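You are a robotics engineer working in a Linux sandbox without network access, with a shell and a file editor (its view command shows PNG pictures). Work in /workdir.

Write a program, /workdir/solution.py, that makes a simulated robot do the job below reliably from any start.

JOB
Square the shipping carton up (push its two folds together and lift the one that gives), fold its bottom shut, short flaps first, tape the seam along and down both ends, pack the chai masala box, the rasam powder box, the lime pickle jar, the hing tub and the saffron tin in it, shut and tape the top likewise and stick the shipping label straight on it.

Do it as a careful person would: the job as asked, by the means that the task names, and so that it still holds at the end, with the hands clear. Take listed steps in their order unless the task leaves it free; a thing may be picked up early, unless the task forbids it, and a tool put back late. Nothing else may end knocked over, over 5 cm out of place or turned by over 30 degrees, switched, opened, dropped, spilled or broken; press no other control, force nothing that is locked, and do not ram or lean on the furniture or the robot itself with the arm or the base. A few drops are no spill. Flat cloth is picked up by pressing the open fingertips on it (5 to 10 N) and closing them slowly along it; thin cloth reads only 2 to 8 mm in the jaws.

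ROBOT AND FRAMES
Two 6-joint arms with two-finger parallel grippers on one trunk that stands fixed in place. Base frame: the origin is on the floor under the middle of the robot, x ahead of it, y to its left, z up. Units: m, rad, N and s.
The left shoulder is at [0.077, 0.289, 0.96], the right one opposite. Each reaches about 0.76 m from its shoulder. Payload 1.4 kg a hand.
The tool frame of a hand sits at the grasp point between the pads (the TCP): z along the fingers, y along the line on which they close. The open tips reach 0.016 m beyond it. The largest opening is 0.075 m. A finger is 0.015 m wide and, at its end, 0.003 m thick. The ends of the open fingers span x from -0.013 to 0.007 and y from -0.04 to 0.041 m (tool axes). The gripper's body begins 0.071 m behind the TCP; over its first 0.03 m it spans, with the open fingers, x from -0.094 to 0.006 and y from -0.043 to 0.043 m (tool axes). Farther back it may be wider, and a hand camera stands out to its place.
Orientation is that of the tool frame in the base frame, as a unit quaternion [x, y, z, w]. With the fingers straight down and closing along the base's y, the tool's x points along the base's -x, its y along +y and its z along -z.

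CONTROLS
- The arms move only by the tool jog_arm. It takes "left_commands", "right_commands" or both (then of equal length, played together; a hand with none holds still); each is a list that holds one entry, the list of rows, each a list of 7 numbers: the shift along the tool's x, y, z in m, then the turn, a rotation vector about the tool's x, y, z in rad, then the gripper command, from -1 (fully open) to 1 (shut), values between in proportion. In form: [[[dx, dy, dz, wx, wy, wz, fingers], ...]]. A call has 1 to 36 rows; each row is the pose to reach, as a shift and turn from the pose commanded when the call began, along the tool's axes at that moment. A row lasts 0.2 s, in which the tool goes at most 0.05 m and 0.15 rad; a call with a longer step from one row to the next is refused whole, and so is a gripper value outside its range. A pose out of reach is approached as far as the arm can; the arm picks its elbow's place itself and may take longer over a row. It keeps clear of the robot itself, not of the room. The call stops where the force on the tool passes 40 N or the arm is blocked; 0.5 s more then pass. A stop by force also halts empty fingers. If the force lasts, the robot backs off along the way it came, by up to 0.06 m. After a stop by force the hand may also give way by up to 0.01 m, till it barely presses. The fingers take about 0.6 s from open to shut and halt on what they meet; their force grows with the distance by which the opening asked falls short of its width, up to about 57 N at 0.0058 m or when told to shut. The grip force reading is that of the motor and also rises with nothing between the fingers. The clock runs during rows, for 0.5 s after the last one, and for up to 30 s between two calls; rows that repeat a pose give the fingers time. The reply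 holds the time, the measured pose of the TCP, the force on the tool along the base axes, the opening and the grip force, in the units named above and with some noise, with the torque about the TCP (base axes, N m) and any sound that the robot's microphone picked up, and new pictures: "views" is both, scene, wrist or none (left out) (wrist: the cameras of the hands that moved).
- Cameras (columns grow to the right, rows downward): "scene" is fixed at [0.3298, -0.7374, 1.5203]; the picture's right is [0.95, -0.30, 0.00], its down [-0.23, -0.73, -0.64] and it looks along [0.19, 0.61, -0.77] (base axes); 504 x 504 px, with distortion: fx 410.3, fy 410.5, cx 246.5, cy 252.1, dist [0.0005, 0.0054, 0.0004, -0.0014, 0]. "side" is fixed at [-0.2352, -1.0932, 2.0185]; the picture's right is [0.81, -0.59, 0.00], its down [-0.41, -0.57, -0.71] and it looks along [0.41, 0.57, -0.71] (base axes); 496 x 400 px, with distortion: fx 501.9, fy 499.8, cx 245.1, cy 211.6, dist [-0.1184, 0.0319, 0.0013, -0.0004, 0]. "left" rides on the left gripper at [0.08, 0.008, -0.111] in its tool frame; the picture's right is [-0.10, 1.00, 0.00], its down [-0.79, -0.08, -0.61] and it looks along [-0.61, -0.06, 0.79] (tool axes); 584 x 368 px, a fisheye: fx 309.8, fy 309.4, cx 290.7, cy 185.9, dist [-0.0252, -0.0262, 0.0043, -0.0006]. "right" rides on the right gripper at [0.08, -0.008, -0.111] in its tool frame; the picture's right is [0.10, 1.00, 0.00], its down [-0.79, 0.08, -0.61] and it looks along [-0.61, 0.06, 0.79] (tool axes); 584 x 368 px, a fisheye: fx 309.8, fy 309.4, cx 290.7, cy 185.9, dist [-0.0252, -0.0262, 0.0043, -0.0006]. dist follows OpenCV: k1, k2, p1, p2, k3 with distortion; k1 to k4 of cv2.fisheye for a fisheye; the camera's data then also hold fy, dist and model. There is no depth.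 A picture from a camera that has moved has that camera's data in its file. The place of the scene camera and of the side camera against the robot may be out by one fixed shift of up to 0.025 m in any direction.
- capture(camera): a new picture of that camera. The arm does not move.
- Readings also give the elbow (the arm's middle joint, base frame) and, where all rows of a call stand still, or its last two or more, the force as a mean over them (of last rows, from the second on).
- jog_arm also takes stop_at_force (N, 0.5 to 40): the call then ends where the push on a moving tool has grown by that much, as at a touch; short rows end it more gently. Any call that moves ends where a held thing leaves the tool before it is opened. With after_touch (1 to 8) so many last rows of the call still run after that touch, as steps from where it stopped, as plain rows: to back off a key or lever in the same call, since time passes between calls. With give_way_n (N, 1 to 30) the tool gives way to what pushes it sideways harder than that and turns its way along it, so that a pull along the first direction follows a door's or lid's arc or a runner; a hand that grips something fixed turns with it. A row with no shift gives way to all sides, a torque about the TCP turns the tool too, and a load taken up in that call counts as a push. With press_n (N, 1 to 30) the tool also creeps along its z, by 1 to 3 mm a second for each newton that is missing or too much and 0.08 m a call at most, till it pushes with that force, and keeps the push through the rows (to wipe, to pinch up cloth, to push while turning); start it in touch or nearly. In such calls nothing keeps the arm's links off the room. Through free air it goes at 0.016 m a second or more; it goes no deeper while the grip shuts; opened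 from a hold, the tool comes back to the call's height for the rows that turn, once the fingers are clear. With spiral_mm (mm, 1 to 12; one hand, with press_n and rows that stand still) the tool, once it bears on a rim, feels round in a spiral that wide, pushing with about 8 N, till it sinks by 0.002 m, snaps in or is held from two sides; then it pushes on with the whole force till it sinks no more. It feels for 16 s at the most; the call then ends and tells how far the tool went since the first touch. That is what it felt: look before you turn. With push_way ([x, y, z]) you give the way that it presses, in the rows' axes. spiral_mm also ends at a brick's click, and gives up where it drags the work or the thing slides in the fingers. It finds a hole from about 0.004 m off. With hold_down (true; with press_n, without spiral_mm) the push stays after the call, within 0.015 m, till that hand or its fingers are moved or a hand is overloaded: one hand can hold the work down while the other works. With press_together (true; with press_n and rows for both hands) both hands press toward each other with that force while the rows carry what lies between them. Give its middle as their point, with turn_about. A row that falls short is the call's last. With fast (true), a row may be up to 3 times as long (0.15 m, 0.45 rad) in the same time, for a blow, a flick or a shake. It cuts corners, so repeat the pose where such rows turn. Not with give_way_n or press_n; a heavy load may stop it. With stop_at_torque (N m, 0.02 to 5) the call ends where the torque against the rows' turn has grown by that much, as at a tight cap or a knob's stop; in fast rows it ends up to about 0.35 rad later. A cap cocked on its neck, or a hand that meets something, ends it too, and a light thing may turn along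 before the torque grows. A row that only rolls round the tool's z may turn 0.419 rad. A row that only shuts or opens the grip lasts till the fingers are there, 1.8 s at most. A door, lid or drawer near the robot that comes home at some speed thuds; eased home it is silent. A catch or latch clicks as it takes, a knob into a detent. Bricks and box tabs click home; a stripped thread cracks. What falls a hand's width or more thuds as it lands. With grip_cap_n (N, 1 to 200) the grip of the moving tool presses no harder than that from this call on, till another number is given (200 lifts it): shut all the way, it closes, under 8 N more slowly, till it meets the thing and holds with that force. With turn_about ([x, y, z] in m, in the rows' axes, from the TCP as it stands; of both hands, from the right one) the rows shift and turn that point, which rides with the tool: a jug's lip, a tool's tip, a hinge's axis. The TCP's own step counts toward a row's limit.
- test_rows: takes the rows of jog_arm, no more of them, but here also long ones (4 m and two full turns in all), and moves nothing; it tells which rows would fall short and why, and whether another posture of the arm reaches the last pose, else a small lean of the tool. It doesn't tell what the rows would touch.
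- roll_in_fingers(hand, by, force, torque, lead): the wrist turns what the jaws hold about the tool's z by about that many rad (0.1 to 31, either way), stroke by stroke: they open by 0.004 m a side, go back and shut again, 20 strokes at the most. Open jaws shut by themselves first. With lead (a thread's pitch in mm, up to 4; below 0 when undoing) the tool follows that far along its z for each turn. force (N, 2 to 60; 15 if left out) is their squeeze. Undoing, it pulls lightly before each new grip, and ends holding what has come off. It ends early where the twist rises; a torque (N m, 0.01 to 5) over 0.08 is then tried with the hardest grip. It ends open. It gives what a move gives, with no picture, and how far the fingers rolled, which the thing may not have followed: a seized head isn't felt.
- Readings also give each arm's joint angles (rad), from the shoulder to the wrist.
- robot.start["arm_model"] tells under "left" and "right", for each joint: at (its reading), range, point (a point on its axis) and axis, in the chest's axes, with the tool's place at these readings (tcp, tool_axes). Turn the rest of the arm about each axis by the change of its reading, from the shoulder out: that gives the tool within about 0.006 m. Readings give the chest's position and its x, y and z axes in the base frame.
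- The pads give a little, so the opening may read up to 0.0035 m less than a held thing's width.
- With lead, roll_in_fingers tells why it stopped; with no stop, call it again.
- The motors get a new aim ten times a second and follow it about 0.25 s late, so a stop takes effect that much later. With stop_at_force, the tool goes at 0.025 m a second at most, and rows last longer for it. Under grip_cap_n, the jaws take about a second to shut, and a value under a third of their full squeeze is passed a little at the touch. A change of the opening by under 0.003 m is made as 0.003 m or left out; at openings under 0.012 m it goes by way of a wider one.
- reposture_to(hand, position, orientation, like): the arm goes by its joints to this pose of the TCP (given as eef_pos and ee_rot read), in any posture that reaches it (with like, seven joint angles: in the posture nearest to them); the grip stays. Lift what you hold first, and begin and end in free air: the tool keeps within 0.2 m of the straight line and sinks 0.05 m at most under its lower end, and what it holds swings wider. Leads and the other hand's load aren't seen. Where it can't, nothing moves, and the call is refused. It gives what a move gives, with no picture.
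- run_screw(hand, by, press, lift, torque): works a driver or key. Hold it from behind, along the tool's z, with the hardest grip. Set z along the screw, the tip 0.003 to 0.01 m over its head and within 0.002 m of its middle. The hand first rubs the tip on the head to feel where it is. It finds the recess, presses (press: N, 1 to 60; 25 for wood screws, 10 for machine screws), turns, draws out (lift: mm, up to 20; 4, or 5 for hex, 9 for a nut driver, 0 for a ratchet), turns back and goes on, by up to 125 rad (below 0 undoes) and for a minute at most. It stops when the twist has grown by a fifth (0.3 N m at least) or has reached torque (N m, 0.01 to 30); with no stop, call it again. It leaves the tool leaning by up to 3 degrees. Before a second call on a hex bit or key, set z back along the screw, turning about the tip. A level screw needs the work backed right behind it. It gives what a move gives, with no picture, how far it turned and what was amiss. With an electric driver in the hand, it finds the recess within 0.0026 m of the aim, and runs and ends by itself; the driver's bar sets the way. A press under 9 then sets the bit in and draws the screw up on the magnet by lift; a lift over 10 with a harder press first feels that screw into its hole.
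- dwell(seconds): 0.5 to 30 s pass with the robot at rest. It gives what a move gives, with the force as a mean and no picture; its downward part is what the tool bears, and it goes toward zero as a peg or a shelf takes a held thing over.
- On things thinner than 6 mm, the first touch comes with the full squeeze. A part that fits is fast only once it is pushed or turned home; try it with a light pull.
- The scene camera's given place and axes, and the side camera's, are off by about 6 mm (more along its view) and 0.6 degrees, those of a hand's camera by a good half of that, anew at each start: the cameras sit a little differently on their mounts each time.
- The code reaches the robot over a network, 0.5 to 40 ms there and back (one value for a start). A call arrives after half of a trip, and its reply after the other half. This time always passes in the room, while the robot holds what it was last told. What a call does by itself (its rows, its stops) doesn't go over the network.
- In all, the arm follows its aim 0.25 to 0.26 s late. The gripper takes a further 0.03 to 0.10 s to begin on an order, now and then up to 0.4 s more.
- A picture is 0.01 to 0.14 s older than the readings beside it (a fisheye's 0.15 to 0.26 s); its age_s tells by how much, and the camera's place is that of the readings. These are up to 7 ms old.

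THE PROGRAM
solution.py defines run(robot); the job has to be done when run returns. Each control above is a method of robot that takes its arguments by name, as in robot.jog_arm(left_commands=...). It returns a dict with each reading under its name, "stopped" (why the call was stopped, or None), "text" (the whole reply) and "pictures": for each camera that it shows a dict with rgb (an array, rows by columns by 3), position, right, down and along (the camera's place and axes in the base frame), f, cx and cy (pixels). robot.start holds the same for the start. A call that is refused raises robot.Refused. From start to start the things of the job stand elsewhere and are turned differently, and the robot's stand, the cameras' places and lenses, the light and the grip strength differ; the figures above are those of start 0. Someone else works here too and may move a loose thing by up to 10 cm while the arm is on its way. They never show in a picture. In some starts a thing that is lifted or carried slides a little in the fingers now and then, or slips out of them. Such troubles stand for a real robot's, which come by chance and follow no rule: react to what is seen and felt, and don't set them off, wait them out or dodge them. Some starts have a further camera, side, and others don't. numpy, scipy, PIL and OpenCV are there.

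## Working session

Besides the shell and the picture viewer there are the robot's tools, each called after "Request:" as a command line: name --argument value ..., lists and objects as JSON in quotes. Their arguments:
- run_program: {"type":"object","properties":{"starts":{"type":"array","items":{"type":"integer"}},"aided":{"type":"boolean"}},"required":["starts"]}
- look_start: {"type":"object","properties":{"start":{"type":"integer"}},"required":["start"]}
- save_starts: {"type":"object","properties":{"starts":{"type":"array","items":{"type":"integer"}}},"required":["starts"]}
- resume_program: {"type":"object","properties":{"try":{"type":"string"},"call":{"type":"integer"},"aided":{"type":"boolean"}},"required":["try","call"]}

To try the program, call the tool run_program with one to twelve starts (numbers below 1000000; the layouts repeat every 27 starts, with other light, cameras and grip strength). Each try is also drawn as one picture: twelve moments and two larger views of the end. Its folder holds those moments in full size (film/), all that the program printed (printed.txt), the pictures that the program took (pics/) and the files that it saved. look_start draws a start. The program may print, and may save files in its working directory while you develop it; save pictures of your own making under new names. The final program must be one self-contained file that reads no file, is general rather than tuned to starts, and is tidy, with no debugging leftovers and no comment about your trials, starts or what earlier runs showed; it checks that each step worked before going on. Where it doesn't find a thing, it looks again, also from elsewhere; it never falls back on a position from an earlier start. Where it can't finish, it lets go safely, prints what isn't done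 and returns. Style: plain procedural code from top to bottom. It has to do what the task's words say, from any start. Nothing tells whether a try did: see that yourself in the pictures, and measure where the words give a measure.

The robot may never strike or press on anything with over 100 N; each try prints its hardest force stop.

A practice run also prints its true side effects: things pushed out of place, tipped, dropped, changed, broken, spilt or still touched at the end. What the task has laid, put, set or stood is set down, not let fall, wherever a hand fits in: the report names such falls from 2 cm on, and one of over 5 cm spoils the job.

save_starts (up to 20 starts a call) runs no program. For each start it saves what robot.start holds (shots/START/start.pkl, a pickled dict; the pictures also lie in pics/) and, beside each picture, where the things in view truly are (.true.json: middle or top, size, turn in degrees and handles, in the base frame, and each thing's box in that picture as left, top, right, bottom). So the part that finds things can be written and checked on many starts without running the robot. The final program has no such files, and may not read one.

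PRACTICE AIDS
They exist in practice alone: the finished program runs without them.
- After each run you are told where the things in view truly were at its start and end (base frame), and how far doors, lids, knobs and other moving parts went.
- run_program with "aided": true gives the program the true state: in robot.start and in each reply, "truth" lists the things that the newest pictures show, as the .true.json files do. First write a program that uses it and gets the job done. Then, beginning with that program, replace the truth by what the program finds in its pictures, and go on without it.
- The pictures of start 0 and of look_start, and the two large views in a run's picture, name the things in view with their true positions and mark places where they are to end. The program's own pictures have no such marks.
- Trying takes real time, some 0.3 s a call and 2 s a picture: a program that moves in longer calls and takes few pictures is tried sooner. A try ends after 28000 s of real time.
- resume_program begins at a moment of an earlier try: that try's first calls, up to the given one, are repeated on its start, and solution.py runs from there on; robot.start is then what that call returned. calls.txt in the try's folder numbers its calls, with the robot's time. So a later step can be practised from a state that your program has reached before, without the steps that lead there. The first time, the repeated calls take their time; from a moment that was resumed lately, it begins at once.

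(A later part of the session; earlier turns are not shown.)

```bash
cd /workdir; cat dev/folding.py
```

```text
from tipping import *
def short_pose(h,c,psi,ph,a,pitch,d=.06,out=0.0,dv=0.0,roll=0):
    """c: middle of the rim"""
    A=rot(Z,psi); s=SIDE[h]; f=deg(ph); n=V(0,s*math.cos(f),math.sin(f)); t=V(0,-s*math.sin(f),math.cos(f))
    return tip(c+A@(V(dv,s*.12,-.004)+t*d+n*(.006+out)), A@lean(-90*s,a,roll)@rot(X,deg(pitch)*s*(1 if roll==0 else -1)))
def long_pose(h,c,psi,side,ph,a,pitch,d=.06,out=0.0,du=0.0,roll=0):
    """side +1: far flap. out>0: outer face, <0: inner face"""
    A=rot(Z,psi); s=SIDE[h]; f=deg(ph); n=V(side*math.cos(f),0,math.sin(f)); t=V(-side*math.sin(f),0,math.cos(f))
    return tip(c+A@(V(side*.085,du,0)+t*d+n*out), A@lean(-90*s,a,roll)@rot(X,deg(pitch)*s*(1 if roll==0 else -1)))
def both(L,**kw): go({h:[s[h] for s in L] for h in HANDS},**kw)
def tube():
    snap('side'); T=things(); snap('scene'); T.update(things())
    l,r=(V(*T[f'shipping carton {n} wall']['centre']) for n in HANDS); c=(l+r)/2+Z*.051
    return c, math.atan2((l-r)[1],(l-r)[0])-math.pi/2
def short_push(h,c,psi,ph,M,d=.06,**k):
    s=SIDE[h]; f=deg(ph); n=rot(Z,psi)@V(0,s*math.cos(f),math.sin(f))
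    return (*short_pose(h,c,psi,ph,d=d,**k),1.0,-n*M/d)
def panel(mid,along,up,length,height):
    return mid+up*height/2, np.column_stack([along,np.cross(up,along),up]), V(length,.004,height)/2
def sides(c,psi,skew=0.0):
    """name: (hinge middle, outward normal, length); skew = short walls' turn against square"""
    v,u=rot(Z,psi)@X,rot(Z,psi)@Y; w,n=rot(Z,psi+skew)@X,rot(Z,psi+skew)@Y
    return {'left':(c+u*.12-Z*.004,n,.17),'right':(c-u*.12-Z*.004,-n,.17),'far':(c+w*.085,v,.24),'near':(c-w*.085,-v,.24)}
def set_tube(c,psi,skew=0.0,**ang):
    G.blocks.pop('carton',None)
    for k,(m,n,L) in sides(c,psi,skew).items():
        f=deg(ang.get(k,0)); al=np.cross(Z,n)
        G.blocks['wall '+k]=panel(m,al,-Z,L,m[2]-TABLE); G.blocks['flap '+k]=panel(m,al,Z*math.cos(f)-n*math.sin(f),L,.085)
def tube():
    snap('side'); T=things(); snap('scene'); T.update(things())
    l,r=(V(*T[f'shipping carton {n} wall']['centre']) for n in HANDS); c=(l+r)/2+Z*.051
    return c, math.atan2((l-r)[1],(l-r)[0])-math.pi/2, deg(T['shipping carton left wall']['now']-90)
def pinch_pose(name,c,psi,skew,ph,extra=0.0,pitch=20,d=.06,dv=0.0,g=1.0,down=0.0):
    m,n,L=sides(c,psi,skew)[name]; s=SIDE[name]; w=np.cross(n,Z)*s
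    B=np.column_stack([w,np.cross(Z,w),Z])
    return (*tip(m+w*dv+rot(w,s*deg(ph))@Z*d, rot(w,s*deg(ph+extra))@B@lean(0,pitch)),g,-Z*down)
def bridge_pose(h,c,psi,up,u=-.072,dv=0.0,pitch=0,a=50,F=0):
    s=SIDE[h]; A=rot(Z,psi); R=A@rot(Y,-deg(pitch))@lean(-90*s,a,180)
    return c+A@V(dv,s*u,up)-R@V(-.013,0,.016),R,1.0,-Z*F
def long_pinch(h,c,psi,ph,extra,a,roll,u,d=.06,g=1.0,down=0.0):
    s=SIDE[h]; A=rot(Z,psi)
    return (*tip(c+A@(V(.087,s*u,0)+rot(Y,-deg(ph))@Z*d),A@rot(Y,-deg(ph+extra))@lean(-90*s,a,roll)),g,-Z*down)
GUN_BALLS=np.array([(x,-.019,0,.017) for x in (-.14,-.11,-.08,-.05,-.02)]+[(.039+.028*math.cos(a),.008+.028*math.sin(a),z,.026) for a in np.arange(6)*1.047 for z in (-.006,.006)]+[(.1415,-.0505,z,.012) for z in (-.018,0,.018)]+[(.105,-.03,z,.018) for z in (-.012,.012)])
def carry_gun(h,g,m=.56):
    G.load[h]=(m,g[1].T@(V(.02,-.005,0)-g[0])); G.point[h]=g[1].T@(ROLLER-g[0]); G.held[h]=np.column_stack([(GUN_BALLS[:,:3]-g[0])@g[1],GUN_BALLS[:,3]])
def unload(h):
    G.load[h]=None; G.point[h]=Z*.016; G.held[h]=np.zeros((0,4))
def long_push(h,c,psi,side,ph,M,a,pitch,d=.06,out=0.0,du=0.0,roll=0):
    f=deg(ph); n=rot(Z,psi)@V(side*math.cos(f),0,math.sin(f))
    return (*long_pose(h,c,psi,side,ph,a,pitch,d,out+.006,du,roll),1.0,-n*M/d)
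def hold_pose(c,psi,u,up,F=0,g=-1.0,a=42,dv=0.0,yaw=0):
    A=rot(Z,psi); return (*tip(c+A@V(dv,u,.002+up),A@lean(-90+yaw,a)),g,-Z*F)
def press_pose(h,c,psi,u,x,z,F=0*Z,g=-1.0,a=42,yaw=0,pitch=0):
    A=rot(Z,psi); s=SIDE[h]; return (*tip(c+A@V(x,u,z),A@rot(Y,-deg(pitch))@lean(-90*s+yaw,a)),g,A@F)
def long_pinch(h,c,psi,ph,extra,a,roll,u,d=.06,g=1.0,down=0.0,side=1):
    s=SIDE[h]; A=rot(Z,psi)
    return (*tip(c+A@(V(.086*side,s*u,0)+rot(Y,-side*deg(ph))@Z*d),A@rot(Y,-side*deg(ph+extra))@lean(-90*s,a,roll)),g,-Z*down)
def do(L,tag,step=.012,**kw):
    go(L,step=step,views='scene',**kw); angles(tag)
    for h in L: report(h)
sw=lambda L:{h:[s[h] for s in L] for h in HANDS}
def tube():
    T={}
    for n in ('side','scene'): snap(n); T.update(things())
    t=T['shipping carton']; psi=deg((t['yaw']+180)%180-90); sk=deg(T['shipping carton left wall']['now']-90) if 'shipping carton left wall' in T else 0
    if all(f'shipping carton {n} wall' in T for n in HANDS):
        l,r=(V(*T[f'shipping carton {n} wall']['centre']) for n in HANDS); return (l+r)/2+Z*.051, math.atan(-(l-r)[0]/(l-r)[1]), sk
    return V(*t['centre'])+Z*.051+rot(Z,psi+sk)@X*.085*(1 if t['yaw']<0 else -1),psi,sk
def crease_short(goal):
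    h='right'; ang={'far':-5}
    for name,e0,pitch in (('right',0,28),('left',15,30)):
        c,psi,sk=tube(); print(c,psi,sk); set_tube(c,psi,sk,**ang); goal=V(*goal[:2],c[2])
        at=lambda ph,ex,k,m=0,**kw: pinch_pose(name,c+(goal-c)*m,psi*(1-m),sk*k,ph,ex,pitch,d=kw.pop('d',.055),**kw)
        travel({h:at(0,e0,1,d=.115)},grip=-1.0)
        do({h:[at(0,e0,1,g=-1),at(0,e0,1,g=0),at(0,e0/2,1,g=.7),at(0,0,1),at(0,0,1),at(0,0,1,1,down=-1),at(0,0,1,1,down=3)]},'pinch',.01,turn=.08)
        do({h:[at(5,10,.8,1,down=5),at(20,14,.4,1,down=6),at(35,14,0,1,down=6),at(45,14,0,1,down=6)]},'45',.01,turn=.08)
        do({h:[at(25,0,0,1,down=1),at(22,0,0,1,g=0),at(22,0,0,1,d=.125,g=0)]},'free',.01,turn=.08)
        ang[name]=22
def fold_short():
    c,psi,sk=tube(); print(c,psi,sk); set_tube(c,psi,0,left=25,right=25,far=-5)
    def at(ph,M=.2,**k):
        s={h:short_push(h,c,psi,ph,M,a=42,pitch=-22,**k) for h in HANDS}
        p,R,g,F=s['right']; s['right']=(*tip(p+R[:,2]*.016,rot(Z,psi)@rot(Y,-deg(4))@lean(90,42,180)),g,F); return s
    travel(at(25,0,out=.04),grip=1.0)
    do(sw([at(25,0),at(35,.1),at(45,.15),at(60),at(75),at(90),at(105),at(80,.05),at(60,0),at(45,0,out=.02)]),'free')
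def fold_long():
    c,psi,sk=tube(); print(c,psi,sk); set_tube(c,psi,0,left=52,right=52,far=-5)
    lp=lambda ph,ex,**k: long_pinch('left',c,psi,ph,ex,70,0,.09,**k)
    travel({'left':lp(0,10,d=.12)},grip=-.6)
    do({'left':[lp(0,10,g=-.6),lp(0,10,g=.2),lp(-2,4,g=.7),lp(-3,0,down=1),lp(-3,0,down=4)]},'pinch')
    br=lambda up,**k: bridge_pose('right',c,psi,up,dv=-.024,pitch=2,a=46,**k)
    do({'right':[br(.085,u=.03),br(.085),br(.05,F=1),br(-.006,F=5)]},'bridge')
    do({'left':[lp(5,10,down=5),lp(25,8,down=6),lp(42,8,down=6)]},'45',turn=.08)
    do({'right':[br(.04),br(.11,u=-.05)]},'unbridge')
    do({'left':[lp(50,8,down=6)]},'58',turn=.08); set_tube(c,psi,0,left=90,right=90,far=58)
    def fp(ph,F,out=0):
        f=deg(ph); A=rot(Z,psi); return (*tip(c+A@V(.085-.05*math.sin(f),-.07,.05*math.cos(f)+.003+out),A@lean(70,45,30)),1.0,A@V(-.3*math.cos(f),0,-1)*F)
    travel({'right':fp(58,0,.04)},grip=1.0)
    do({'right':[fp(58,0),fp(58,4)]},'on')
    p,R=aim('left')
    do({'left':[(p,R,.4,0*Z),(p,R,.4),(p+rot(Z,psi)@V(0,.06,.025),R,.4)]},'left off')
    do({'right':[fp(75,7),fp(90,10),fp(90,13)]},'far shut')
    c0=c; c,psi,sk=tube(); print(c,psi,sk); set_tube(c,psi,0,left=90,right=90,far=90)
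    lp=lambda ph,ex,**k: long_pinch('left',c,psi,ph,ex,78,0,.09,side=-1,**k)
    a=lp(0,0,g=0); off=rot(Z,psi)@V(0,.06,.03)
    travel({'left':(a[0]+off,a[1])},grip=-.3)
    do({'left':[lp(0,5,g=-.3),lp(0,5,g=.4),lp(3,5,g=.7),lp(8,8,down=1),lp(8,8,down=1),lp(25,8,down=2),lp(52,8,down=2)]},'52',turn=.08)
    a=lp(28,0,g=.2)
    do({'left':[lp(28,0),a,(a[0]+off,a[1],.2)]},'free')
    set_tube(c,psi,0,left=90,right=90,far=90,near=28)
    pr=lambda x,z,F=0*Z: press_pose('left',c,psi,.06,x,z,F,a=54)
    travel({'left':pr(-.04,.11)},grip=-1.0)
    do({'left':[pr(-.04,.066),pr(-.02,.066,V(2,0,-1)),pr(0,.055,V(3,0,-3)),pr(.004,.04,V(3,0,-4)),pr(.004,.02,V(2,0,-7)),pr(0,.002,V(0,0,-12)),pr(0,.002,V(0,0,-18))]},'shut')
    do({'right':[fp(90,0,.01),fp(90,0,.06)]},'right off')
class Flap:
    """poses for one flap"""
    def __init__(s,name,c,psi,skew,tilt,off=0.0):
        s.m,s.n,L=sides(c,psi,skew)[name]; s.k=np.cross(s.n,Z); s.tilt=tilt
        s.way=s.k*np.sign(s.k@rot(Z,psi)@(X if name in HANDS else -Y)); s.m=s.m-s.way*off
    def at(s,ph,th,w=0.0,d=.055,M=0.0,down=0.0,up=0.0,tilt=None,g=None):
        R=rot(s.k,deg(th))@lean(math.degrees(math.atan2(s.way[1],s.way[0])),s.tilt if tilt is None else tilt)
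        F=rot(s.k,deg(ph)); p=s.m+F@Z*d-rot(s.k,deg(th))@s.n*max(0,w/2-.002)+Z*up
        return (*tip(p,R),1-w/.0375 if g is None else g,-F@s.n*M/d-Z*down)
def fold_flap(h,f,f2,last,M,e0=0,bend=47,extra=12,between_=None,tilt2=None,edge=.003):
    travel({h:f.at(0,e0,d=.115)},grip=-.6)
    go({h:[f.at(0,e0,g=-.6),f.at(0,e0/2,g=.3),f.at(0,0,g=.7),f.at(0,0),f.at(0,0)]},step=.012,turn=.08); report(h,'pinch')
    if G.r[h+'_grasp_force']<30: fingers(h,.7); fingers(h,1.0); report(h,'again')
    f=f2
    go({h:[f.at(0,0,down=3)]},step=.01,turn=.08)
    if between_: between_(0)
    do({h:[f.at(5,5+extra*.7,down=5),f.at(20,20+extra,down=6),f.at(bend-10,bend-10+extra,down=6)]},'bent',.01,turn=.08)
    if between_: between_(1)
    b=bend+8; t2=f.tilt if tilt2 is None else tilt2
    do({h:[f.at(bend,bend+extra,down=5),f.at(b,b,M=M*.7,down=1),f.at(b,b-12,.018,M=M*.7),f.at(b+3,b-30,.034,M=M*.7,up=edge/2),f.at(b+7,0,.052,M=M*.7,up=edge,tilt=t2)]},'rolled',.01,turn=.1)
    do({h:[f.at(75,0,.058,M=M*.85,up=edge,tilt=t2,d=.052),f.at(last,0,.058,M=M,up=edge,tilt=t2,d=.05),f.at(last,0,.058,M=M,up=edge,tilt=t2,d=.05,down=1)]},'down')
    do({h:[f.at(70,0,.058,M=M*.4,up=edge,tilt=t2),f.at(50,0,.058,up=edge,tilt=t2,d=.06),f.at(50,0,.058,up=.07,tilt=t2,d=.06)]},'free',.02)
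def close_flaps(goal):
    ang={'far':-5}
    for name,e0,pitch in (('right',0,28),('left',15,30)):
        c,psi,sk=tube(); print(c,psi,sk); set_tube(c,psi,sk,**ang)
        fold_flap('right',Flap(name,c,psi,sk,pitch),Flap(name,V(*goal[:2],c[2]),0,sk*.5,pitch),102,.22,e0)
        ang[name]=52
    c,psi,sk=tube(); print(c,psi,sk); set_tube(c,psi,0,**ang); ckpt('short')
    br=lambda up,u=-.067,**k: bridge_pose('right',c,psi,up,u,dv=-.026,pitch=2,a=47,**k)
    def bridge(i):
        if i==0:
            travel({'right':br(.09,-.05)},grip=1.0); do({'right':[br(.08,-.075),br(.05,-.072,F=1),br(-.006,F=5)]},'bridge')
        else: do({'right':[br(.04),br(.11,u=-.05)]},'unbridge')
    f=Flap('far',c,psi,0,70,.09); fold_flap('left',f,f,90,.4,bend=52,extra=8,between_=bridge,tilt2=58,edge=.007)
    c,psi,sk=tube(); print(c,psi,sk); set_tube(c,psi,0,left=90,right=90,far=48); ckpt('far')
    f=Flap('near',c,psi,0,78,.09); fold_flap('left',f,f,90,.4,bend=50,extra=8,tilt2=58,edge=.007)
def close_long():
    c,psi,sk=tube(); print(c,psi,sk); set_tube(c,psi,0,left=52,right=52,far=-5)
    br=lambda up,u=-.067,**k: bridge_pose('right',c,psi,up,u,dv=-.026,pitch=2,a=47,**k)
    def bridge(i):
        if i==0:
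            do({'right':[br(.09,.03),br(.08,-.075),br(.05,-.072,F=1),br(-.006,F=5)]},'bridge')
        else: do({'right':[br(.04),br(.11,u=-.05)]},'unbridge')
    f=Flap('far',c,psi,0,70,.09); fold_flap('left',f,f,90,.4,bend=52,extra=8,between_=bridge,tilt2=58,edge=.007)
    c,psi,sk=tube(); print(c,psi,sk); set_tube(c,psi,0,left=90,right=90,far=48); ckpt('far')
    f=Flap('near',c,psi,0,78,.09); fold_flap('left',f,f,90,.4,bend=52,extra=8,tilt2=58,edge=.007)
def pinch(h,f,e0=0):
    travel({h:f.at(0,e0,d=.115)},grip=-.6)
    go({h:[f.at(0,e0,g=-.6),f.at(0,e0/2,g=.3),f.at(0,0,g=.7),f.at(0,0),f.at(0,0)]},step=.012,turn=.08); report(h,'pinch')
    if G.r[h+'_grasp_force']<30: fingers(h,.7); fingers(h,1.0); report(h,'again')
def close_long():
    c,psi,sk=tube(); print(c,psi,sk); set_tube(c,psi,0,left=52,right=52,far=-5); A=rot(Z,psi)
    br=lambda up,u=-.067,**k: bridge_pose('right',c,psi,up,u,dv=-.026,pitch=2,a=47,**k)
    f=Flap('far',c,psi,0,70,.09); h='left'
    pinch(h,f); go({h:[f.at(0,0,down=3)]})
    do({'right':[br(.09,.03),br(.08,-.075),br(.05,-.072,F=1),br(-.006,F=5)]},'bridge')
    do({h:[f.at(5,11,down=5),f.at(20,28,down=6),f.at(40,45,down=5)]},'bent',.01,turn=.08)
    do({'right':[br(.04),br(.11,u=-.05)]},'unbridge')
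    do({h:[f.at(55,57,down=4),f.at(70,70,down=4)]},'70',.01,turn=.08); set_tube(c,psi,0,left=90,right=90,far=70)
    def fp(ph,F,out=0):
        a=deg(ph); return (*tip(c+A@V(.085-.058*math.sin(a),-.035,.058*math.cos(a)+.003+out),A@lean(70,40,20)),1.0,-A@V(math.cos(a),0,math.sin(a))*F)
    print(rate('right',[fp(70,0,.04),fp(90,0)],first=22))
    travel({'right':fp(70,0,.04)},grip=1.0)
    do({'right':[fp(72,0),fp(76,7)]},'on')
    p,R=aim(h)
    do({h:[(p,R,.65,0*Z),(p,R,.65),(p,R,.65),(p+A@V(0,.06,.008),R,.65)]},'left off')
    do({'right':[fp(90,10),fp(90,18)]},'far shut')
    c,psi,sk=tube(); print(c,psi,sk); set_tube(c,psi,0,left=90,right=90,far=90); ckpt('far')
    f=Flap('near',c,psi,0,78,.09); pinch(h,f); M=.4; edge=.007; t2=56; b=62
    do({h:[f.at(5,11,down=3),f.at(20,28,down=4),f.at(45,50,down=4),f.at(b,b,M=M*.7)]},'bent',.01,turn=.08)
    do({h:[f.at(b,b-12,.018,M=M*.7),f.at(b+3,b-30,.034,M=M*.7,up=edge/2),f.at(b+7,0,.06,M=M*.8,up=edge,tilt=t2)]},'rolled',.01,turn=.1)
    do({h:[f.at(80,0,.075,M=M,up=edge,tilt=t2,d=.05),press_pose(h,c,psi,.085,0,.003,-Z*16,a=t2),press_pose(h,c,psi,.085,0,.003,-Z*18,a=t2)]},'down')
    do({'right':[fp(90,0,.01),fp(90,0,.06)]},'right off')
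def close_long():
    c,psi,sk=tube(); print(c,psi,sk); set_tube(c,psi,0,left=52,right=52,far=-5); A=rot(Z,psi)
    br=lambda up,u=-.067,dv=-.026,a=47,**k: bridge_pose('right',c,psi,up,u,dv=dv,pitch=2,a=a,**k)
    f=Flap('far',c,psi,0,70,.09); h='left'
    pinch(h,f); go({h:[f.at(0,0,down=3)]})
    do({'right':[br(.09,.03),br(.08,-.075),br(.05,-.072,F=1),br(-.006,F=5)]},'bridge')
    do({h:[f.at(5,11,down=5),f.at(20,28,down=6),f.at(40,45,down=5)]},'bent',.01,turn=.08)
    do({'right':[br(.04),br(.11,u=-.03)]},'unbridge')
    do({h:[f.at(55,57,down=4),f.at(72,72,down=4)]},'70',.01,turn=.08)
    a=f.at(38,38,g=.3)
    do({h:[f.at(38,38),a,(a[0]+A@V(0,.06,.03),a[1],.3)]},'free',.01,turn=.1); set_tube(c,psi,0,left=90,right=90,far=38); ckpt('far')
    f=Flap('near',c,psi,0,78,.09); pinch(h,f)
    do({h:[f.at(5,11,down=3),f.at(20,28,down=4),f.at(45,50,down=4),f.at(68,68,down=4)]},'bent',.01,turn=.08)
    bar=lambda up,F=0,dv=.008: br(up,-.025,dv,50,F=F)
    do({'right':[bar(.11,0,.015),bar(.075,0,.015),bar(.05,3,.015),bar(.025,6),bar(.018,9)]},'bar')
    p,R=aim(h)
    do({h:[(p,R,.65,0*Z),(p,R,.65),(p,R,.65),(p+A@V(0,.06,.008),R,.65)]},'left off')
    do({'right':[bar(0,12,.003),bar(-.002,15,.003)]},'down'); set_tube(c,psi,0,left=90,right=90,far=90,near=90)
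    c1,psi1,sk=tube(); print(c1,psi1,sk)
    pr=lambda z,F=0: press_pose(h,c1,psi1,.085,0,z,-Z*F,a=54)
    travel({h:pr(.04)},grip=-1.0)
    do({h:[pr(.004),pr(.002,18)]},'hold')
    do({'right':[bar(.01),bar(.1)]},'right off')
def close_long():
    c,psi,sk=tube(); print(c,psi,sk); set_tube(c,psi,0,left=52,right=52,far=-5); A=rot(Z,psi)
    br=lambda up,u=-.067,dv=-.026,a=47,**k: bridge_pose('right',c,psi,up,u,dv=dv,pitch=2,a=a,**k)
    bar=lambda up,dv,F=0: br(up,-.025,dv,50,F=F)
    f=Flap('far',c,psi,0,70,.09); h='left'
    pinch(h,f); go({h:[f.at(0,0,down=3)]})
    do({'right':[br(.09,.03),br(.08,-.075),br(.05,-.072,F=1),br(-.006,F=5)]},'bridge')
    do({h:[f.at(5,11,down=5),f.at(20,28,down=6),f.at(40,45,down=5)]},'bent',.01,turn=.08)
    do({'right':[br(.04),br(.09,u=-.04)]},'unbridge')
    do({h:[f.at(55,57,down=4),f.at(64,64,down=4)],'right':[bar(.08,0),bar(.07,.031)]},'64',.01,turn=.08); settle('right')
    def leave():
        p,R=aim(h); do({h:[(p,R,.65,0*Z),(p,R,.65),(p,R,.65),(p+A@V(0,.06,.012),R,.65)]},'left off')
    do({'right':[bar(.04,.031,1),bar(.03,.031,6)]},'bar'); leave()
    do({'right':[bar(.01,.033,8),bar(.002,.036,10)]},'far shut')
    c,psi,sk=tube(); print(c,psi,sk); set_tube(c,psi,0,left=90,right=90,far=90); ckpt('far')
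    f=Flap('near',c,psi,0,78,.09); pinch(h,f)
    do({h:[f.at(5,11,down=3),f.at(20,28,down=4),f.at(50,55,down=4)]},'bent',.01,turn=.08)
    do({'right':[bar(.04,.036,2),bar(.085,.036),bar(.08,.002)]},'lifted'); go({h:[f.at(64,64,down=4)]},step=.01,turn=.08); settle('right')
    do({'right':[bar(.055,.002,1),bar(.04,.002,5),bar(.03,.002,11)]},'bar'); leave()
    do({'right':[bar(.01,0,14),bar(0,0,16)]},'down'); set_tube(c,psi,0,left=90,right=90,far=90,near=90)
    c1,psi1,sk=tube(); print(c1,psi1,sk)
    pr=lambda z,F=0: press_pose(h,c1,psi1,.085,0,z,-Z*F,a=54)
    travel({h:pr(.04)},grip=-1.0)
    do({h:[pr(.004),pr(.002,18)]},'hold')
    do({'right':[bar(.01,0),bar(.1,0)]},'right off')
```

```bash
cd /workdir; cat dev/taping.py dev/gunlib.py dev/tipping.py dev/calib.py; for r in 067 063 064 050 021; do echo "##### $r"; cat runs/${r}_start5/solution.py; done
```

```text
from folding import *
class Seam:
    def __init__(s,c,psi): s.c,s.psi,s.A=c,psi,rot(Z,psi)
    def roller(s,u,z,pitch,along=0.0,down=0.0,v=0.0):
        return (*on(gun(s.c+s.A@V(v,u,z),s.A@Y,pitch),G.g),1.0,s.A@V(0,along,-down))
    def stop(s,gap=0.0,F=0.0,up=0.0):
        return (*tip(s.c+s.A@V(0,.124+gap,-.04+up),s.A@lean(-90,62)),-1.0,-s.A@Y*F)
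    def vee(s,gap=0.0,k=0.0):
        R=s.A@lean(-90,45,-90); return s.c+s.A@V(0,.122,0)+R[:,2]*(.004-gap),R,-.07,s.A@V(0,-8,-6)*k
    def hook(s,gap=0.0,k=0.0):
        R=s.A@lean(-108,46,-90); return s.c+s.A@V(.045,-.122,gap)+R@V(.003,-.008,.01),R,1.0,s.A@V(0,5,-7.5)*k
    def pad(s,gap=0.0,N=0.0,H=0.0):
        R=s.A@lean(-145,42,-90); return s.c+s.A@V(.05,.0,.002+gap)-R@V(0,-.0375,.016),R,-1.0,s.A@V(0,H,-N)
    def where(s):
        p,R=pose('right'); return s.A.T@(p+R@G.point['right']-s.c)
def roll(S,L,tag,step=.008,**kw):
    go({'right':L},step=step,turn=.08,**kw); print(f'[{G.n}]',tag,(S.where()*1000).round(0),G.r['right_force']); return 'rip' in G.r['text']
def tack(S):
    at=S.roller
    go({'right':[at(-.16,.05,85),at(-.10,.04,85)]},step=.02); settle('right')
    roll(S,[at(-.10,.014,85),at(-.10,.014,85,0,5),at(-.10,.014,85,0,10),at(-.10,.014,85,0,10),at(-.01,.014,100,2,10)],'tack',views='scene')
    roll(S,[at(-.01,.014,135,0,7),at(-.01,.018,150,0,7),at(-.01,.018,150,0,7)],'cut')
    roll(S,[at(-.01,.02,150),at(-.02,.05,140),at(-.1,.06,100),at(-.17,.04,85)],'off',.02,views='scene')
def turn_box(S,goal,gpsi):
    set_tube(S.c,S.psi,0,left=90,right=90,far=90,near=90)
    travel({'left':S.stop(.03),'right':S.roller(-.165,-.055,85)},pace=.08); fingers('left',-1)
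    go({'left':[S.stop(),S.stop(0,2)],'right':[S.roller(-.134,-.055,85),S.roller(-.134,-.055,85,2)]},step=.008)
    L=[Seam(S.c+(V(*goal,S.c[2])-S.c)*k,S.psi+(gpsi-S.psi)*k) for k in np.linspace(.2,1,5)]
    do({'left':[s.stop(0,2) for s in L],'right':[s.roller(-.134,-.055,85,2) for s in L]},'turned',.012,turn=.07)
    c,psi,_=tube(); print(c,math.degrees(psi)); return Seam(c,psi)
def strip(S,W=9,N=12):
    at=S.roller; set_tube(S.c,S.psi,0,left=90,right=90,far=90,near=90)
    go({'left':[S.stop(.03),S.stop(.04,0,.05)],'right':[at(-.155,-.06,85)]*2},step=.015); 
    travel({'left':S.pad(.03)},grip=-1.0); settle('left','right'); G.point['left']=V(0,-.0375,.016)
    go({'left':[S.pad(.002),S.pad(0,N/2),S.pad(0,N),S.pad(0,N)]},step=.01); report('left'); pad=S.pad
    c,psi,_=tube(); S=Seam(c,psi); at=S.roller; S.pad=pad; print(c,psi)
    def both(R,L,tag,**kw):
        go({'right':R,'left':L},step=.008,turn=.08,**kw); print(f'[{G.n}]',tag,(S.where()*1000).round(0),G.r['right_force']); report('left')
    both([at(-.138,-.06,85),at(-.134,-.06,85,1)]+[at(-.134,-.06,85,W*k) for k in (.4,.7,1,1)],[S.pad(0,N)]*2+[S.pad(0,N,-W*k*.35) for k in (.4,.7,1,1)],'on wall',views='scene'); angles()
    roll(S,[at(-.134,-.018,82,W,-1)],'wall',views='scene'); angles()
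    both([at(-.134,-.016,82,W/2),at(-.136,-.012,80),at(-.14,-.008,80)],[S.pad(0,N,-W*.17),S.pad(0,N)],'ease')
    roll(S,[at(-.138,.024,74),at(-.095,.024,74),at(-.095,.014,74,0,5),at(-.095,.014,74,0,10),at(-.07,.014,72,1,10),at(0,.014,65,1,10)],'corner',views='scene'); angles()
    roll(S,[at(.05,.014,55,1,10),at(.10,.014,44,1,10)],'top',views='scene')
    roll(S,[at(.10,.014,42,0,4),at(.105,.024,42),at(.148,.02,40,v=-.008),at(.148,-.03,40,v=-.008)],'over',views='scene'); angles()
    both([at(.134,-.03,40,-W*k,v=-.008) for k in (.1,.4,.7,1,1)],[S.pad(0,N,W*k*.35) for k in (.1,.4,.7,1,1)],'on wall 2',views='scene'); angles()
    roll(S,[at(.134,-.065,40,-W,1,v=-.008)],'down',views='scene'); angles()
    both([at(.134,-.062,40,-W/2),at(.136,-.062,40),at(.145,-.062,40)],[S.pad(0,N,W*.17),S.pad(0,N)],'ease')
    roll(S,[at(.17,-.05,50),at(.17,.09,70)],'off',.015,views='scene')
    go({'left':[S.pad(0,N/2),S.pad(),S.pad(.04)]},step=.02); G.point['left']=Z*.016; travel({'left':(V(.42,.2,1.0),lean(-30,45))},grip=-1.0)
    roll(S,[at(0,.06,70),at(-.15,.03,70)],'back',.02,views='scene')
    return S
def gun_down(o):
    h='right'; g=G.g
    travel({h:on(o,g,Z*.05)},pace=.08); settle(h)
    go({h:[on(o,g,Z*.004)]},step=.01); unload(h); go({h:[on(o,g)]*2}); fingers(h,-.3)
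    go({h:[on(o,g,Z*.06)]},views='scene'); gunrep('put'); G.blocks['gun']=block(o[0],math.atan2(o[1][1,0],o[1][0,0]),(.307,.125,.058))
from dbg import *
ROLLER=V(.1415,-.0505,0)
def grasp(gx,t,flip):
    R=rot(Y,-deg(t))@DOWN
    if flip: R=R@rot(Z,math.pi)
    return V(gx,-.019,-.003),R
def gun(p,s,psi):
    a=deg(psi); gx=-math.cos(a)*s-math.sin(a)*Z; gy=-math.sin(a)*s+math.cos(a)*Z
    R=np.column_stack([gx,gy,np.cross(gx,gy)]); return p-R@ROLLER,R
def on(o,g,d=0*Z): return o[0]+o[1]@g[0]+d, o[1]@g[1]
def gunrep(tag):
    t=things().get('red tape gun'); print('   gun',tag,t and {k:t[k] for k in t if k not in('name','box')})
    for n,t in things().items():
        if 'tape' in n and n!='red tape gun': print('   ',t)
def gunerr(tag=''):
    t=things().get('red tape gun')
    if not t: print('   no gun',tag); return
    p,R=pose('right'); Rg=R@G.g[1].T; o=p-Rg@G.g[0]
    d=V(*t['centre'])-V(*t['handles'][0][:3]) if t.get('handles') else None
    print('   gun',tag,'true-model (gun axes) mm',(Rg.T@(V(*t['centre'])-o)*1000).round(0),'tilt',t['tilt'],round(math.degrees(math.acos(Rg[2,2])),1),'yaw',t['yaw'],round(math.degrees(math.atan2(Rg[1,0],Rg[0,0])),1),'pitch',round(math.degrees(math.asin(-Rg[2,0]))),'handle',d is not None and (Rg.T@d*1000).round(0))
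def gunfix():
    """dev: corrects the grip model by the truth (gun nose down)"""
    t=things().get('red tape gun'); p,R=pose('right'); Rg=R@G.g[1].T
    d=deg(t['tilt'])-math.acos(Rg[2,2]); Rg=Rg@rot(Y,d); o=V(*t['centre'])
    G.g=(Rg.T@(p-o),Rg.T@R)
from gunlib import *
SIDE={'left':1.0,'right':-1.0}
CLAMP={'left':(55,30,0),'right':(45,15,180)}
def clamp_pose(h,c,A,th,gap=0.0,F=0.0,g=0.0):
    B=A@rot(Y,deg(th)); s=SIDE[h]; a,dl,roll=CLAMP[h]
    return (*tip(c+A@V(0,s*(.124+gap),0), B@rot(Y,deg(dl-90))@lean(-90*s,a,roll)),g,-s*F*A@Y)
def tip_over(c,psi,far,low,o,goal,gpsi,F=12,t0=15,t1=80,g=0.0):
    A=rot(Z,psi)
    at=lambda c,A,th,gap=0.0,up=0,F=0: {h:clamp_pose(h,c+Z*up+A@rot(Y,deg(th))@o,A,t0+(t1-t0)*th/90,gap,F,g) for h in HANDS}
    def run(S,**kw): go({h:[s[h] for s in S] for h in HANDS},**kw)
    S=[]
    for th in (0,15,30,45,60,75,90):
        k=th/90; B=rot(Z,psi+(gpsi-psi)*k)
        p=c+(V(*goal,0)-c)*k; p[2]=TABLE+far*math.sin(deg(th))+low*math.cos(deg(th))+.006
        S.append(at(p,B,th,F=F))
    for h in HANDS: print(h,[np.round(rate(h,[s[h]],[n for n in G.blocks if n[:4] in('wall','flap','cart')]),3).tolist() for s in [at(c,A,0,.03)]+S])
    travel(at(c,A,0,.03),grip=g); settle(*HANDS)
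    run([at(c,A,0,0),at(c,A,0,F=F/2),at(c,A,0,F=F),at(c,A,0,F=F)],step=.008,views='scene'); angles('clamped')
    for h in HANDS: report(h)
    for i in (0,2,4): run(S[i+1:i+3],step=.012,turn=.07,views='scene'); angles(str(i*15+30))
    for h in HANDS: report(h)
    p[2]-=.012
    run([at(p,B,90,F=F)]*2,step=.006,views='scene'); angles('down')
    run([at(p,B,90,F=F/2),at(p,B,90),at(p,B,90,.03),at(p,B,90,.04,.03)],step=.015,views='scene'); angles('free')
def flap_way(pivot,psi,back,high,goal,gpsi,tau0,tau1,tau2,yaw,roll):
    """pivot: middle of the far lower edge; the upper flap's hinge lies back and high from it."""
    def at(p,ps,th,tau,bend=None,dz=0,off=0,g=1.0):
        A=rot(Z,ps); H=p+A@rot(Y,deg(th))@V(-back,0,high)+Z*dz
        B=A@rot(Y,deg(90-tau)); R=B@rot(Z,deg(yaw))@lean(0,90,roll)
        F=A@rot(Y,deg(90-tau if bend is None else bend))
        return tip(H-F@X*.085+(B@V(.028,0,off) if g>.65 or off else B@X*.014+F@X*.014),R,g)
    a=at(pivot,psi,0,tau0,0,0,.012,-1.0)
    reach=[(a[0]-rot(Z,psi)@X*.06,a[1],-1.0),a]
    pinch=[at(pivot,psi,0,tau0,(90-tau0)*.6,0,.01,.2),at(pivot,psi,0,tau0,None,0,0,.7),at(pivot,psi,0,tau0)]
    drag=[at(pivot+(goal-pivot)*k,psi+(gpsi-psi)*k,th,tau0+(tau1-tau0)*k,None,-.004*k) for k,th in ((.1,4),(.3,12),(.5,21),(.75,32),(1,42))]
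    over=[at(goal,gpsi,th,tau1+(tau2-tau1)*(th-42)/48,th+2,-.008,0,g) for th,g in ((48,.6),(55,.4),(62,.2),(70,0),(80,-.2),(88,-.4))]
    return reach,pinch,drag,over
def raise_by_flap(h,*a):
    reach,pinch,drag,over=flap_way(*a)
    print('margins',[round(rate(h,w,G.blocks.keys()-{'table'})[0],2) for w in (reach,pinch,drag,over)])
    travel({h:reach[0]},grip=-1.0); go({h:reach[1:]},step=.02)
    go({h:pinch+pinch[-1:]*2},step=.008,views='scene'); report(h,'pinch'); angles('pinch')
    go({h:drag},step=.015,views='scene'); report(h); angles('42')
    go({h:over[:3]},step=.012,views='scene'); report(h); angles('62')
    go({h:over[3:]},step=.012,views='scene'); report(h); angles('88')
    go({h:[(aim(h)[0]+Z*.025-X*.01,aim(h)[1],-.8),(aim(h)[0]+Z*.05-X*.03,aim(h)[1],-.8)]},step=.015,views='scene'); angles('free')
from vision import *

# Poses (place, heading, tilt, roll) from which the hands look at the flat carton to calibrate the arms.
SURVEY = {'left': [(0.55, 0.1, 0.91, -20, 20, 30), (0.28, 0.12, 0.92, -30, 0, 90), (0.33, 0.17, 0.91, -110, 50, -10),
                   (0.55, 0.08, 0.99, -60, 70, 80), (0.42, 0.1, 0.94, -20, 70, 70), (0.47, 0.08, 0.92, -10, 60, 60),
                   (0.29, 0.03, 1.0, -90, 60, -70), (0.39, 0.16, 0.94, -100, 50, -110), (0.41, 0.08, 0.94, -110, 10, -120)],
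          'right': [(0.33, -0.19, 0.91, -120, 10, -90), (0.46, -0.19, 1.06, 30, 50, 110), (0.31, -0.54, 0.91, 100, 10, 110),
                    (0.5, -0.44, 0.91, 60, 50, 10), (0.33, -0.35, 0.91, 70, 50, 10), (0.29, -0.4, 0.98, 40, 0, -40),
                    (0.58, -0.31, 1.07, -20, 30, -110), (0.41, -0.39, 0.91, 10, 60, -60), (0.39, -0.39, 0.92, -30, 40, -70)]}


def locate_flat():
    """The flat carton as the fixed camera sees it now, or None."""
    cam = snap('scene')
    flat = find_flat([cam])
    if flat is not None and slot_side(cam, flat) < 0:
        flat[2] += math.pi
    return flat


def place_fixed(name, flat):
    """Corrects a fixed camera's place by its view of the flat carton."""
    cam = snap(name)
    seen = sight_flat(cam, flat)
    if seen:
        A, c = rot(Z, flat[2]), V(*flat[:2], TABLE)
        gap = np.r_[seen[0] - A.T @ (cam['p'] - c), rotvec(seen[1] @ cam['R'].T @ A)]
        W = seen[2].T @ seen[2]
        x = np.linalg.solve(W + np.diag(V(.015, .015, .015, .008, .008, .008) ** -2), W @ gap)
        G.fixed[name] = (cam['p'] + A @ x[:3], turned(A @ x[3:]) @ cam['R'])


def calibrate():
    """Calibrates arms and cameras on the flat carton; returns the carton's place."""
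    for name in G.r['pictures']:
        learn_cast(view(name))
    G.watchers = [name for name in G.r['pictures'] if name not in HANDS]
    flat = locate_flat()
    shots = []
    for i in range(len(SURVEY['left'])):
        swing({h: (V(*SURVEY[h][i][:3]), lean(*SURVEY[h][i][3:])) for h in HANDS}, grip=1.0, hold=2, views='wrist')
        shots += [view(h) for h in HANDS]
    for s in shots:
        s['seen'] = sight_flat(s, flat)
    own = {h: [s for s in shots if s['name'] == h] for h in HANDS}
    flat, rms = adjust(shots, {h: (own[h][0], finger_tip(own[h])) for h in HANDS}, flat)
    print('calibrated', flat, rms, [sum(s['seen'] is not None for s in own[h]) for h in HANDS])
    for h in HANDS:
        resync(h)
    swing({'left': (V(0.3, 0.2, 1.0), lean(-20, 25)), 'right': (V(0.28, -0.42, 1.0), lean(-20, 20))})
    for name in G.watchers:
        place_fixed(name, flat)
    return flat
##### 067
import sys; sys.path.insert(0, '/workdir/dev')
from taping import *
def centre():
    T={}
    for n in ('side','scene'): snap(n); T.update(things())
    l,r=(V(*T[f'shipping carton {n} wall']['centre']) for n in HANDS); c=(l+r)/2; psi=math.atan(-(l-r)[0]/(l-r)[1]); print(c,psi)
    return c,psi
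def run(robot):
    restore(robot,'062_start5','down'); c,psi=G.box; set_tube(c,psi,0,left=90,right=90,far=90,near=90)
    A=rot(Z,psi); P=c-Z*.051+A@V(-.012,0,-.036); F=10
    at=lambda p,A,th,gap=0.0,F=0: {h:clamp_pose(h,p,A,th,gap,F,1.0) for h in HANDS}
    def run(S,tag,**kw):
        go({h:[s[h] for s in S] for h in HANDS},views='scene',**kw); angles(tag)
        for h in HANDS: report(h)
    travel(at(P,A,0,.03),grip=1.0); settle(*HANDS)
    run([at(P,A,0,.004),at(P,A,0,.004,2),at(P,A,0,.004,F/2),at(P,A,0,.004,F),at(P,A,0,.004,F)],'clamped',step=.008)
    A=np.eye(3); Q=lambda x,z: V(x,-.13,TABLE+z)
    run([at(Q(.43,.14),A,0,.004,F)],'up',step=.008)
    run([at(Q(.43,.175),A,0,.004,F)]*6,'lifted',step=.008)
    run([at(Q(.43,.175),A,45,.004,F)]*3,'45',step=.008)
    run([at(Q(.43,.175),A,85,.004,F)]*3,'85',step=.008)
    run([at(Q(.43,.13),A,85,.004,F),at(Q(.45,.11),A,85,.004,F),at(Q(.45,.085),A,85,.004,F)],'down',step=.008)
    run([at(Q(.45,.085),A,85,.004,F/2),at(Q(.45,.085),A,85,.004),at(Q(.45,.1),A,85,.035)],'free',step=.008)
    G.box=centre(); ckpt('up')
##### 063
import sys; sys.path.insert(0, '/workdir/dev')
from taping import *
def run(robot):
    restore(robot,'058_start5','turned'); S=Seam(*G.box); gunfix(); carry_gun('right',G.g,.36); W=9;N=12
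    at=S.roller; set_tube(S.c,S.psi,0,left=90,right=90,far=90,near=90)
    go({'left':[S.stop(.03),S.stop(.04,0,.05)],'right':[at(-.155,-.06,85)]*2},step=.015); 
    travel({'left':S.pad(.03)},grip=-1.0); settle('left','right'); G.point['left']=V(0,-.0375,.016)
    go({'left':[S.pad(.002),S.pad(0,N/2),S.pad(0,N),S.pad(0,N)]},step=.01); report('left'); pad=S.pad; G.box0=(S.c,S.psi)
    c,psi,_=tube(); S=Seam(c,psi); at=S.roller; S.pad=pad; print(c,psi)
    def both(R,L,tag,**kw):
        go({'right':R,'left':L},step=.008,turn=.08,**kw); print(f'[{G.n}]',tag,(S.where()*1000).round(0),G.r['right_force'])
    both([at(-.138,-.06,85),at(-.134,-.06,85,1)]+[at(-.134,-.06,85,W*k) for k in (.4,.7,1,1)],[S.pad(0,N)]*2+[S.pad(0,N,-W*k*.35) for k in (.4,.7,1,1)],'on wall')
    roll(S,[at(-.134,-.018,82,W,-1)],'wall')
    both([at(-.134,-.016,82,W/2),at(-.136,-.012,80),at(-.14,-.008,80)],[S.pad(0,N,-W*.17),S.pad(0,N)],'ease')
    roll(S,[at(-.138,.024,74),at(-.095,.024,74),at(-.095,.014,74,0,5),at(-.095,.014,74,0,10),at(-.07,.014,72,1,10),at(0,.014,65,1,10)],'corner')
    roll(S,[at(.05,.014,55,1,10),at(.10,.014,44,1,10)],'top',views='scene'); G.box=(c,psi); ckpt('top'); gunerr()
    roll(S,[at(.10,.014,42,0,4),at(.105,.024,38),at(.148,.02,30,v=-.008),at(.148,-.024,30,v=-.008)],'over',views='scene'); gunerr()
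    for k in (.1,.4,.7,1):
        both([at(.134,-.024,30,-W*k,v=-.008)],[S.pad(0,N,W*k*.35)],'on wall 2')
    roll(S,[at(.134,-.065,30,-W,1,v=-.008)],'down',views='scene'); angles()
    both([at(.134,-.062,30,-W/2),at(.136,-.062,30),at(.145,-.062,30)],[S.pad(0,N,W*.17),S.pad(0,N)],'ease')
    roll(S,[at(.17,-.05,50),at(.17,.09,70)],'off',.015,views='scene')
    go({'left':[S.pad(0,N/2),S.pad(),S.pad(.04)]},step=.02); G.point['left']=Z*.016; travel({'left':(V(.42,.2,1.0),lean(-30,45))},grip=-1.0)
    roll(S,[at(0,.06,70),at(-.15,.03,70)],'back',.02,views='scene')
    travel({'left':peek('left',S.c+S.A@V(0,.12,-.02),S.c+S.A@V(.03,.3,.12))}); snap('left')
##### 064
import sys; sys.path.insert(0, '/workdir/dev')
from taping import *
def run(robot):
    restore(robot,'063_start5','top'); S=Seam(*G.box); S.pad=Seam(*G.box0).pad; at=S.roller; W=9;N=12
    def both(R,L,tag,**kw):
        go({'right':R,'left':L},step=.008,turn=.08,**kw); print(f'[{G.n}]',tag,(S.where()*1000).round(0),G.r['right_force'])
    roll(S,[at(.114,.014,42,1,10)],'edge')
    roll(S,[at(.114,.014,42,0,4),at(.116,.02,40),at(.145,.018,40,v=-.004),at(.145,-.02,40,v=-.008)],'over',views='scene'); gunerr()
    for k in (.1,.4,.7,1):
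        both([at(.134,-.02,40,-W*k,v=-.008)],[S.pad(0,N,W*k*.35)],'on wall 2')
    gunerr()
    roll(S,[at(.134,-.065,40,-W,1,v=-.008)],'down',views='scene'); angles()
    both([at(.134,-.062,40,-W/2),at(.136,-.062,40),at(.145,-.062,40)],[S.pad(0,N,W*.17),S.pad(0,N)],'ease')
    roll(S,[at(.16,-.05,50),at(.16,.09,70)],'off',.015,views='scene')
    go({'left':[S.pad(0,N/2),S.pad(),S.pad(.04)]},step=.02); G.point['left']=Z*.016; travel({'left':(V(.42,.2,1.0),lean(-30,45))},grip=-1.0)
    roll(S,[at(0,.06,70),at(-.15,.03,70)],'back',.02,views='scene')
    travel({'left':peek('left',S.c+S.A@V(0,.12,-.02),S.c+S.A@V(.03,.3,.12))}); snap('left')
##### 050
import sys; sys.path.insert(0, '/workdir/dev')
from folding import *
def run(robot):
    restore(robot,'049_start5','shut'); world5()
    dwell(.5)
    for h in HANDS: resync(h)
    c,psi=V(.4488,-.1338,.927),.0698; set_tube(c,psi,0,left=90,right=90,far=90,near=90)
    pr=lambda z,F=0: press_pose('left',c,psi,.085,0,z,-Z*F,a=54)
    do({'left':[pr(.008,4),pr(.004,8),pr(.002,10),pr(.002,12)]},'hold')
    h='right'
    o=(V(.488,-.522,.769),rot(Z,deg(10))); g=grasp(-.05,15,0)
    travel({h:on(o,g,Z*.1)},grip=-0.3)
    go({h:[on(o,g,Z*.04)]}); settle(h); go({h:[on(o,g)]},step=.015); settle(h)
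    fingers(h,1.0); report(h,'grip')
    carry_gun(h,g)
    go({h:[on(o,g,Z*.02)]*2},step=.01)
    o=(V(.52,-.56,.769),rot(Z,deg(40)))
    go({h:[on(o,g,Z*.02)]*2},step=.02,turn=.08); report(h,'turned')
    go({h:[on(o,g,Z*.004)]},step=.01); unload(h); go({h:[on(o,g)]*2}); fingers(h,-.3)
    go({h:[on(o,g,Z*.08)]},views='scene'); gunrep('put')
    t=things()['red tape gun']; o=(V(*t['centre'])+V(.001,.004,0),rot(Z,deg(t['yaw'])))
    G.blocks['gun']=block(o[0],deg(t['yaw']),(.307,.125,.058))
    g=grasp(-.052,30,1)
    travel({h:on(o,g,Z*.1)}); print(G.q[h])
    go({h:[on(o,g,Z*.04)]}); settle(h); go({h:[on(o,g)]},step=.015); settle(h)
    fingers(h,1.0); report(h,'grip'); G.blocks.pop('gun')
    carry_gun(h,g); G.g=g
    go({h:[on(o,g,Z*.05)]*2},step=.01,views='scene'); report(h,'lift'); gunrep('lift')
    A=rot(Z,psi); s=A@Y
    travel({h:on(gun(c+A@V(0,-.17,-.05),s,85),g)},pace=.08,views='both'); report(h,'up'); gunrep('up'); angles('up')
    print(gun(c+A@V(0,-.17,-.05),s,85))
    G.box=(c,psi)
    ckpt('gun')
##### 021
import sys; sys.path.insert(0, '/workdir/dev')
from dbg import *
def run(robot):
    restore(robot,'020_start5','s75')
    f=G.flat; A=rot(Z,f[2]); W=lambda x,y,z: V(f[0],f[1],TABLE)+A@V(x,y,z)
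    RL=rot(Y,deg(-12))@lean(-90,15,-90); RR=rot(Y,deg(-5))@lean(90,-8,90); hz=.001
    RR2=lean(80,27,80); RL2=rot(Y,deg(-15))@lean(-90,30,-90)
    def at(t,ph,b,sl=0,sr=0):
        B=V(0,b,.004); u=V(0,math.cos(deg(ph)),math.sin(deg(ph))); a=deg(180-t+ph); w=V(0,math.cos(a),math.sin(a)); n=V(0,w[2],-w[1])
        pl=B+.24*u+sl*w+n*0.007 if sl else B+.243*u-Z*.004
        pr=B+(.17-sr)*w-n*0.007*min(1,t/60)+w*0.003*max(0,1-t/60)
        k=np.clip((t-15)/60,0,1)
        return {'left':tip(W(*pl),between((X,RL),(X,RL2),np.clip((t-45)/40,0,1))[1]),'right':tip(W(*pr),between((X,RR),(X,RR2),k)[1])}
    def path(L,F,down=0):
        S=[at(*x) for x in L]; d=unit(S[-1]['left'][0]-S[-1]['right'][0])
        go({h:[s[h] for s in S] for h in HANDS},step=0.012,push={'left':-F*d-Z*down,'right':F*d},views='scene')
        tl,tr=[pose(h)[0]+pose(h)[1][:,2]*.016 for h in HANDS]
        angles(f'{L[-1]} AC {np.linalg.norm(tl-tr):.3f} aim {np.linalg.norm(S[-1]["left"][0]+S[-1]["left"][1][:,2]*.016-S[-1]["right"][0]-S[-1]["right"][1][:,2]*.016):.3f}')
    RL2=rot(Y,deg(-30))@lean(-90,35,-90); RR2=rot(Y,deg(-12))@lean(90,27,90)
    path([(85,5,-.06,0.012,.012),(100,20,-.05,.012,.012)],3)
    path([(110,30,-.04,0.012,.012),(120,38,-.02,.012,.012)],3)
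    path([(135,50,0,0.012,.012),(150,62,.02,.012,.012)],3)
    snap('side'); dwell(3)
    for h in HANDS: report(h)
    path([(135,50,0,0.012,.012),(120,38,-.02,.012,.012),(100,20,-.05,0.012,.012),(90,0,-.06,.012,.012)],0)
    go({'left':[(aim('left')[0]+V(0,.04,.02),RL2)],'right':[(aim('right')[0]+V(0,-.11,.04),RR2)]},views='scene'); angles('free')
    dwell(10); snap('side'); angles('free')
    dwell(30); snap('side'); angles('free')
    ckpt('sq')
```

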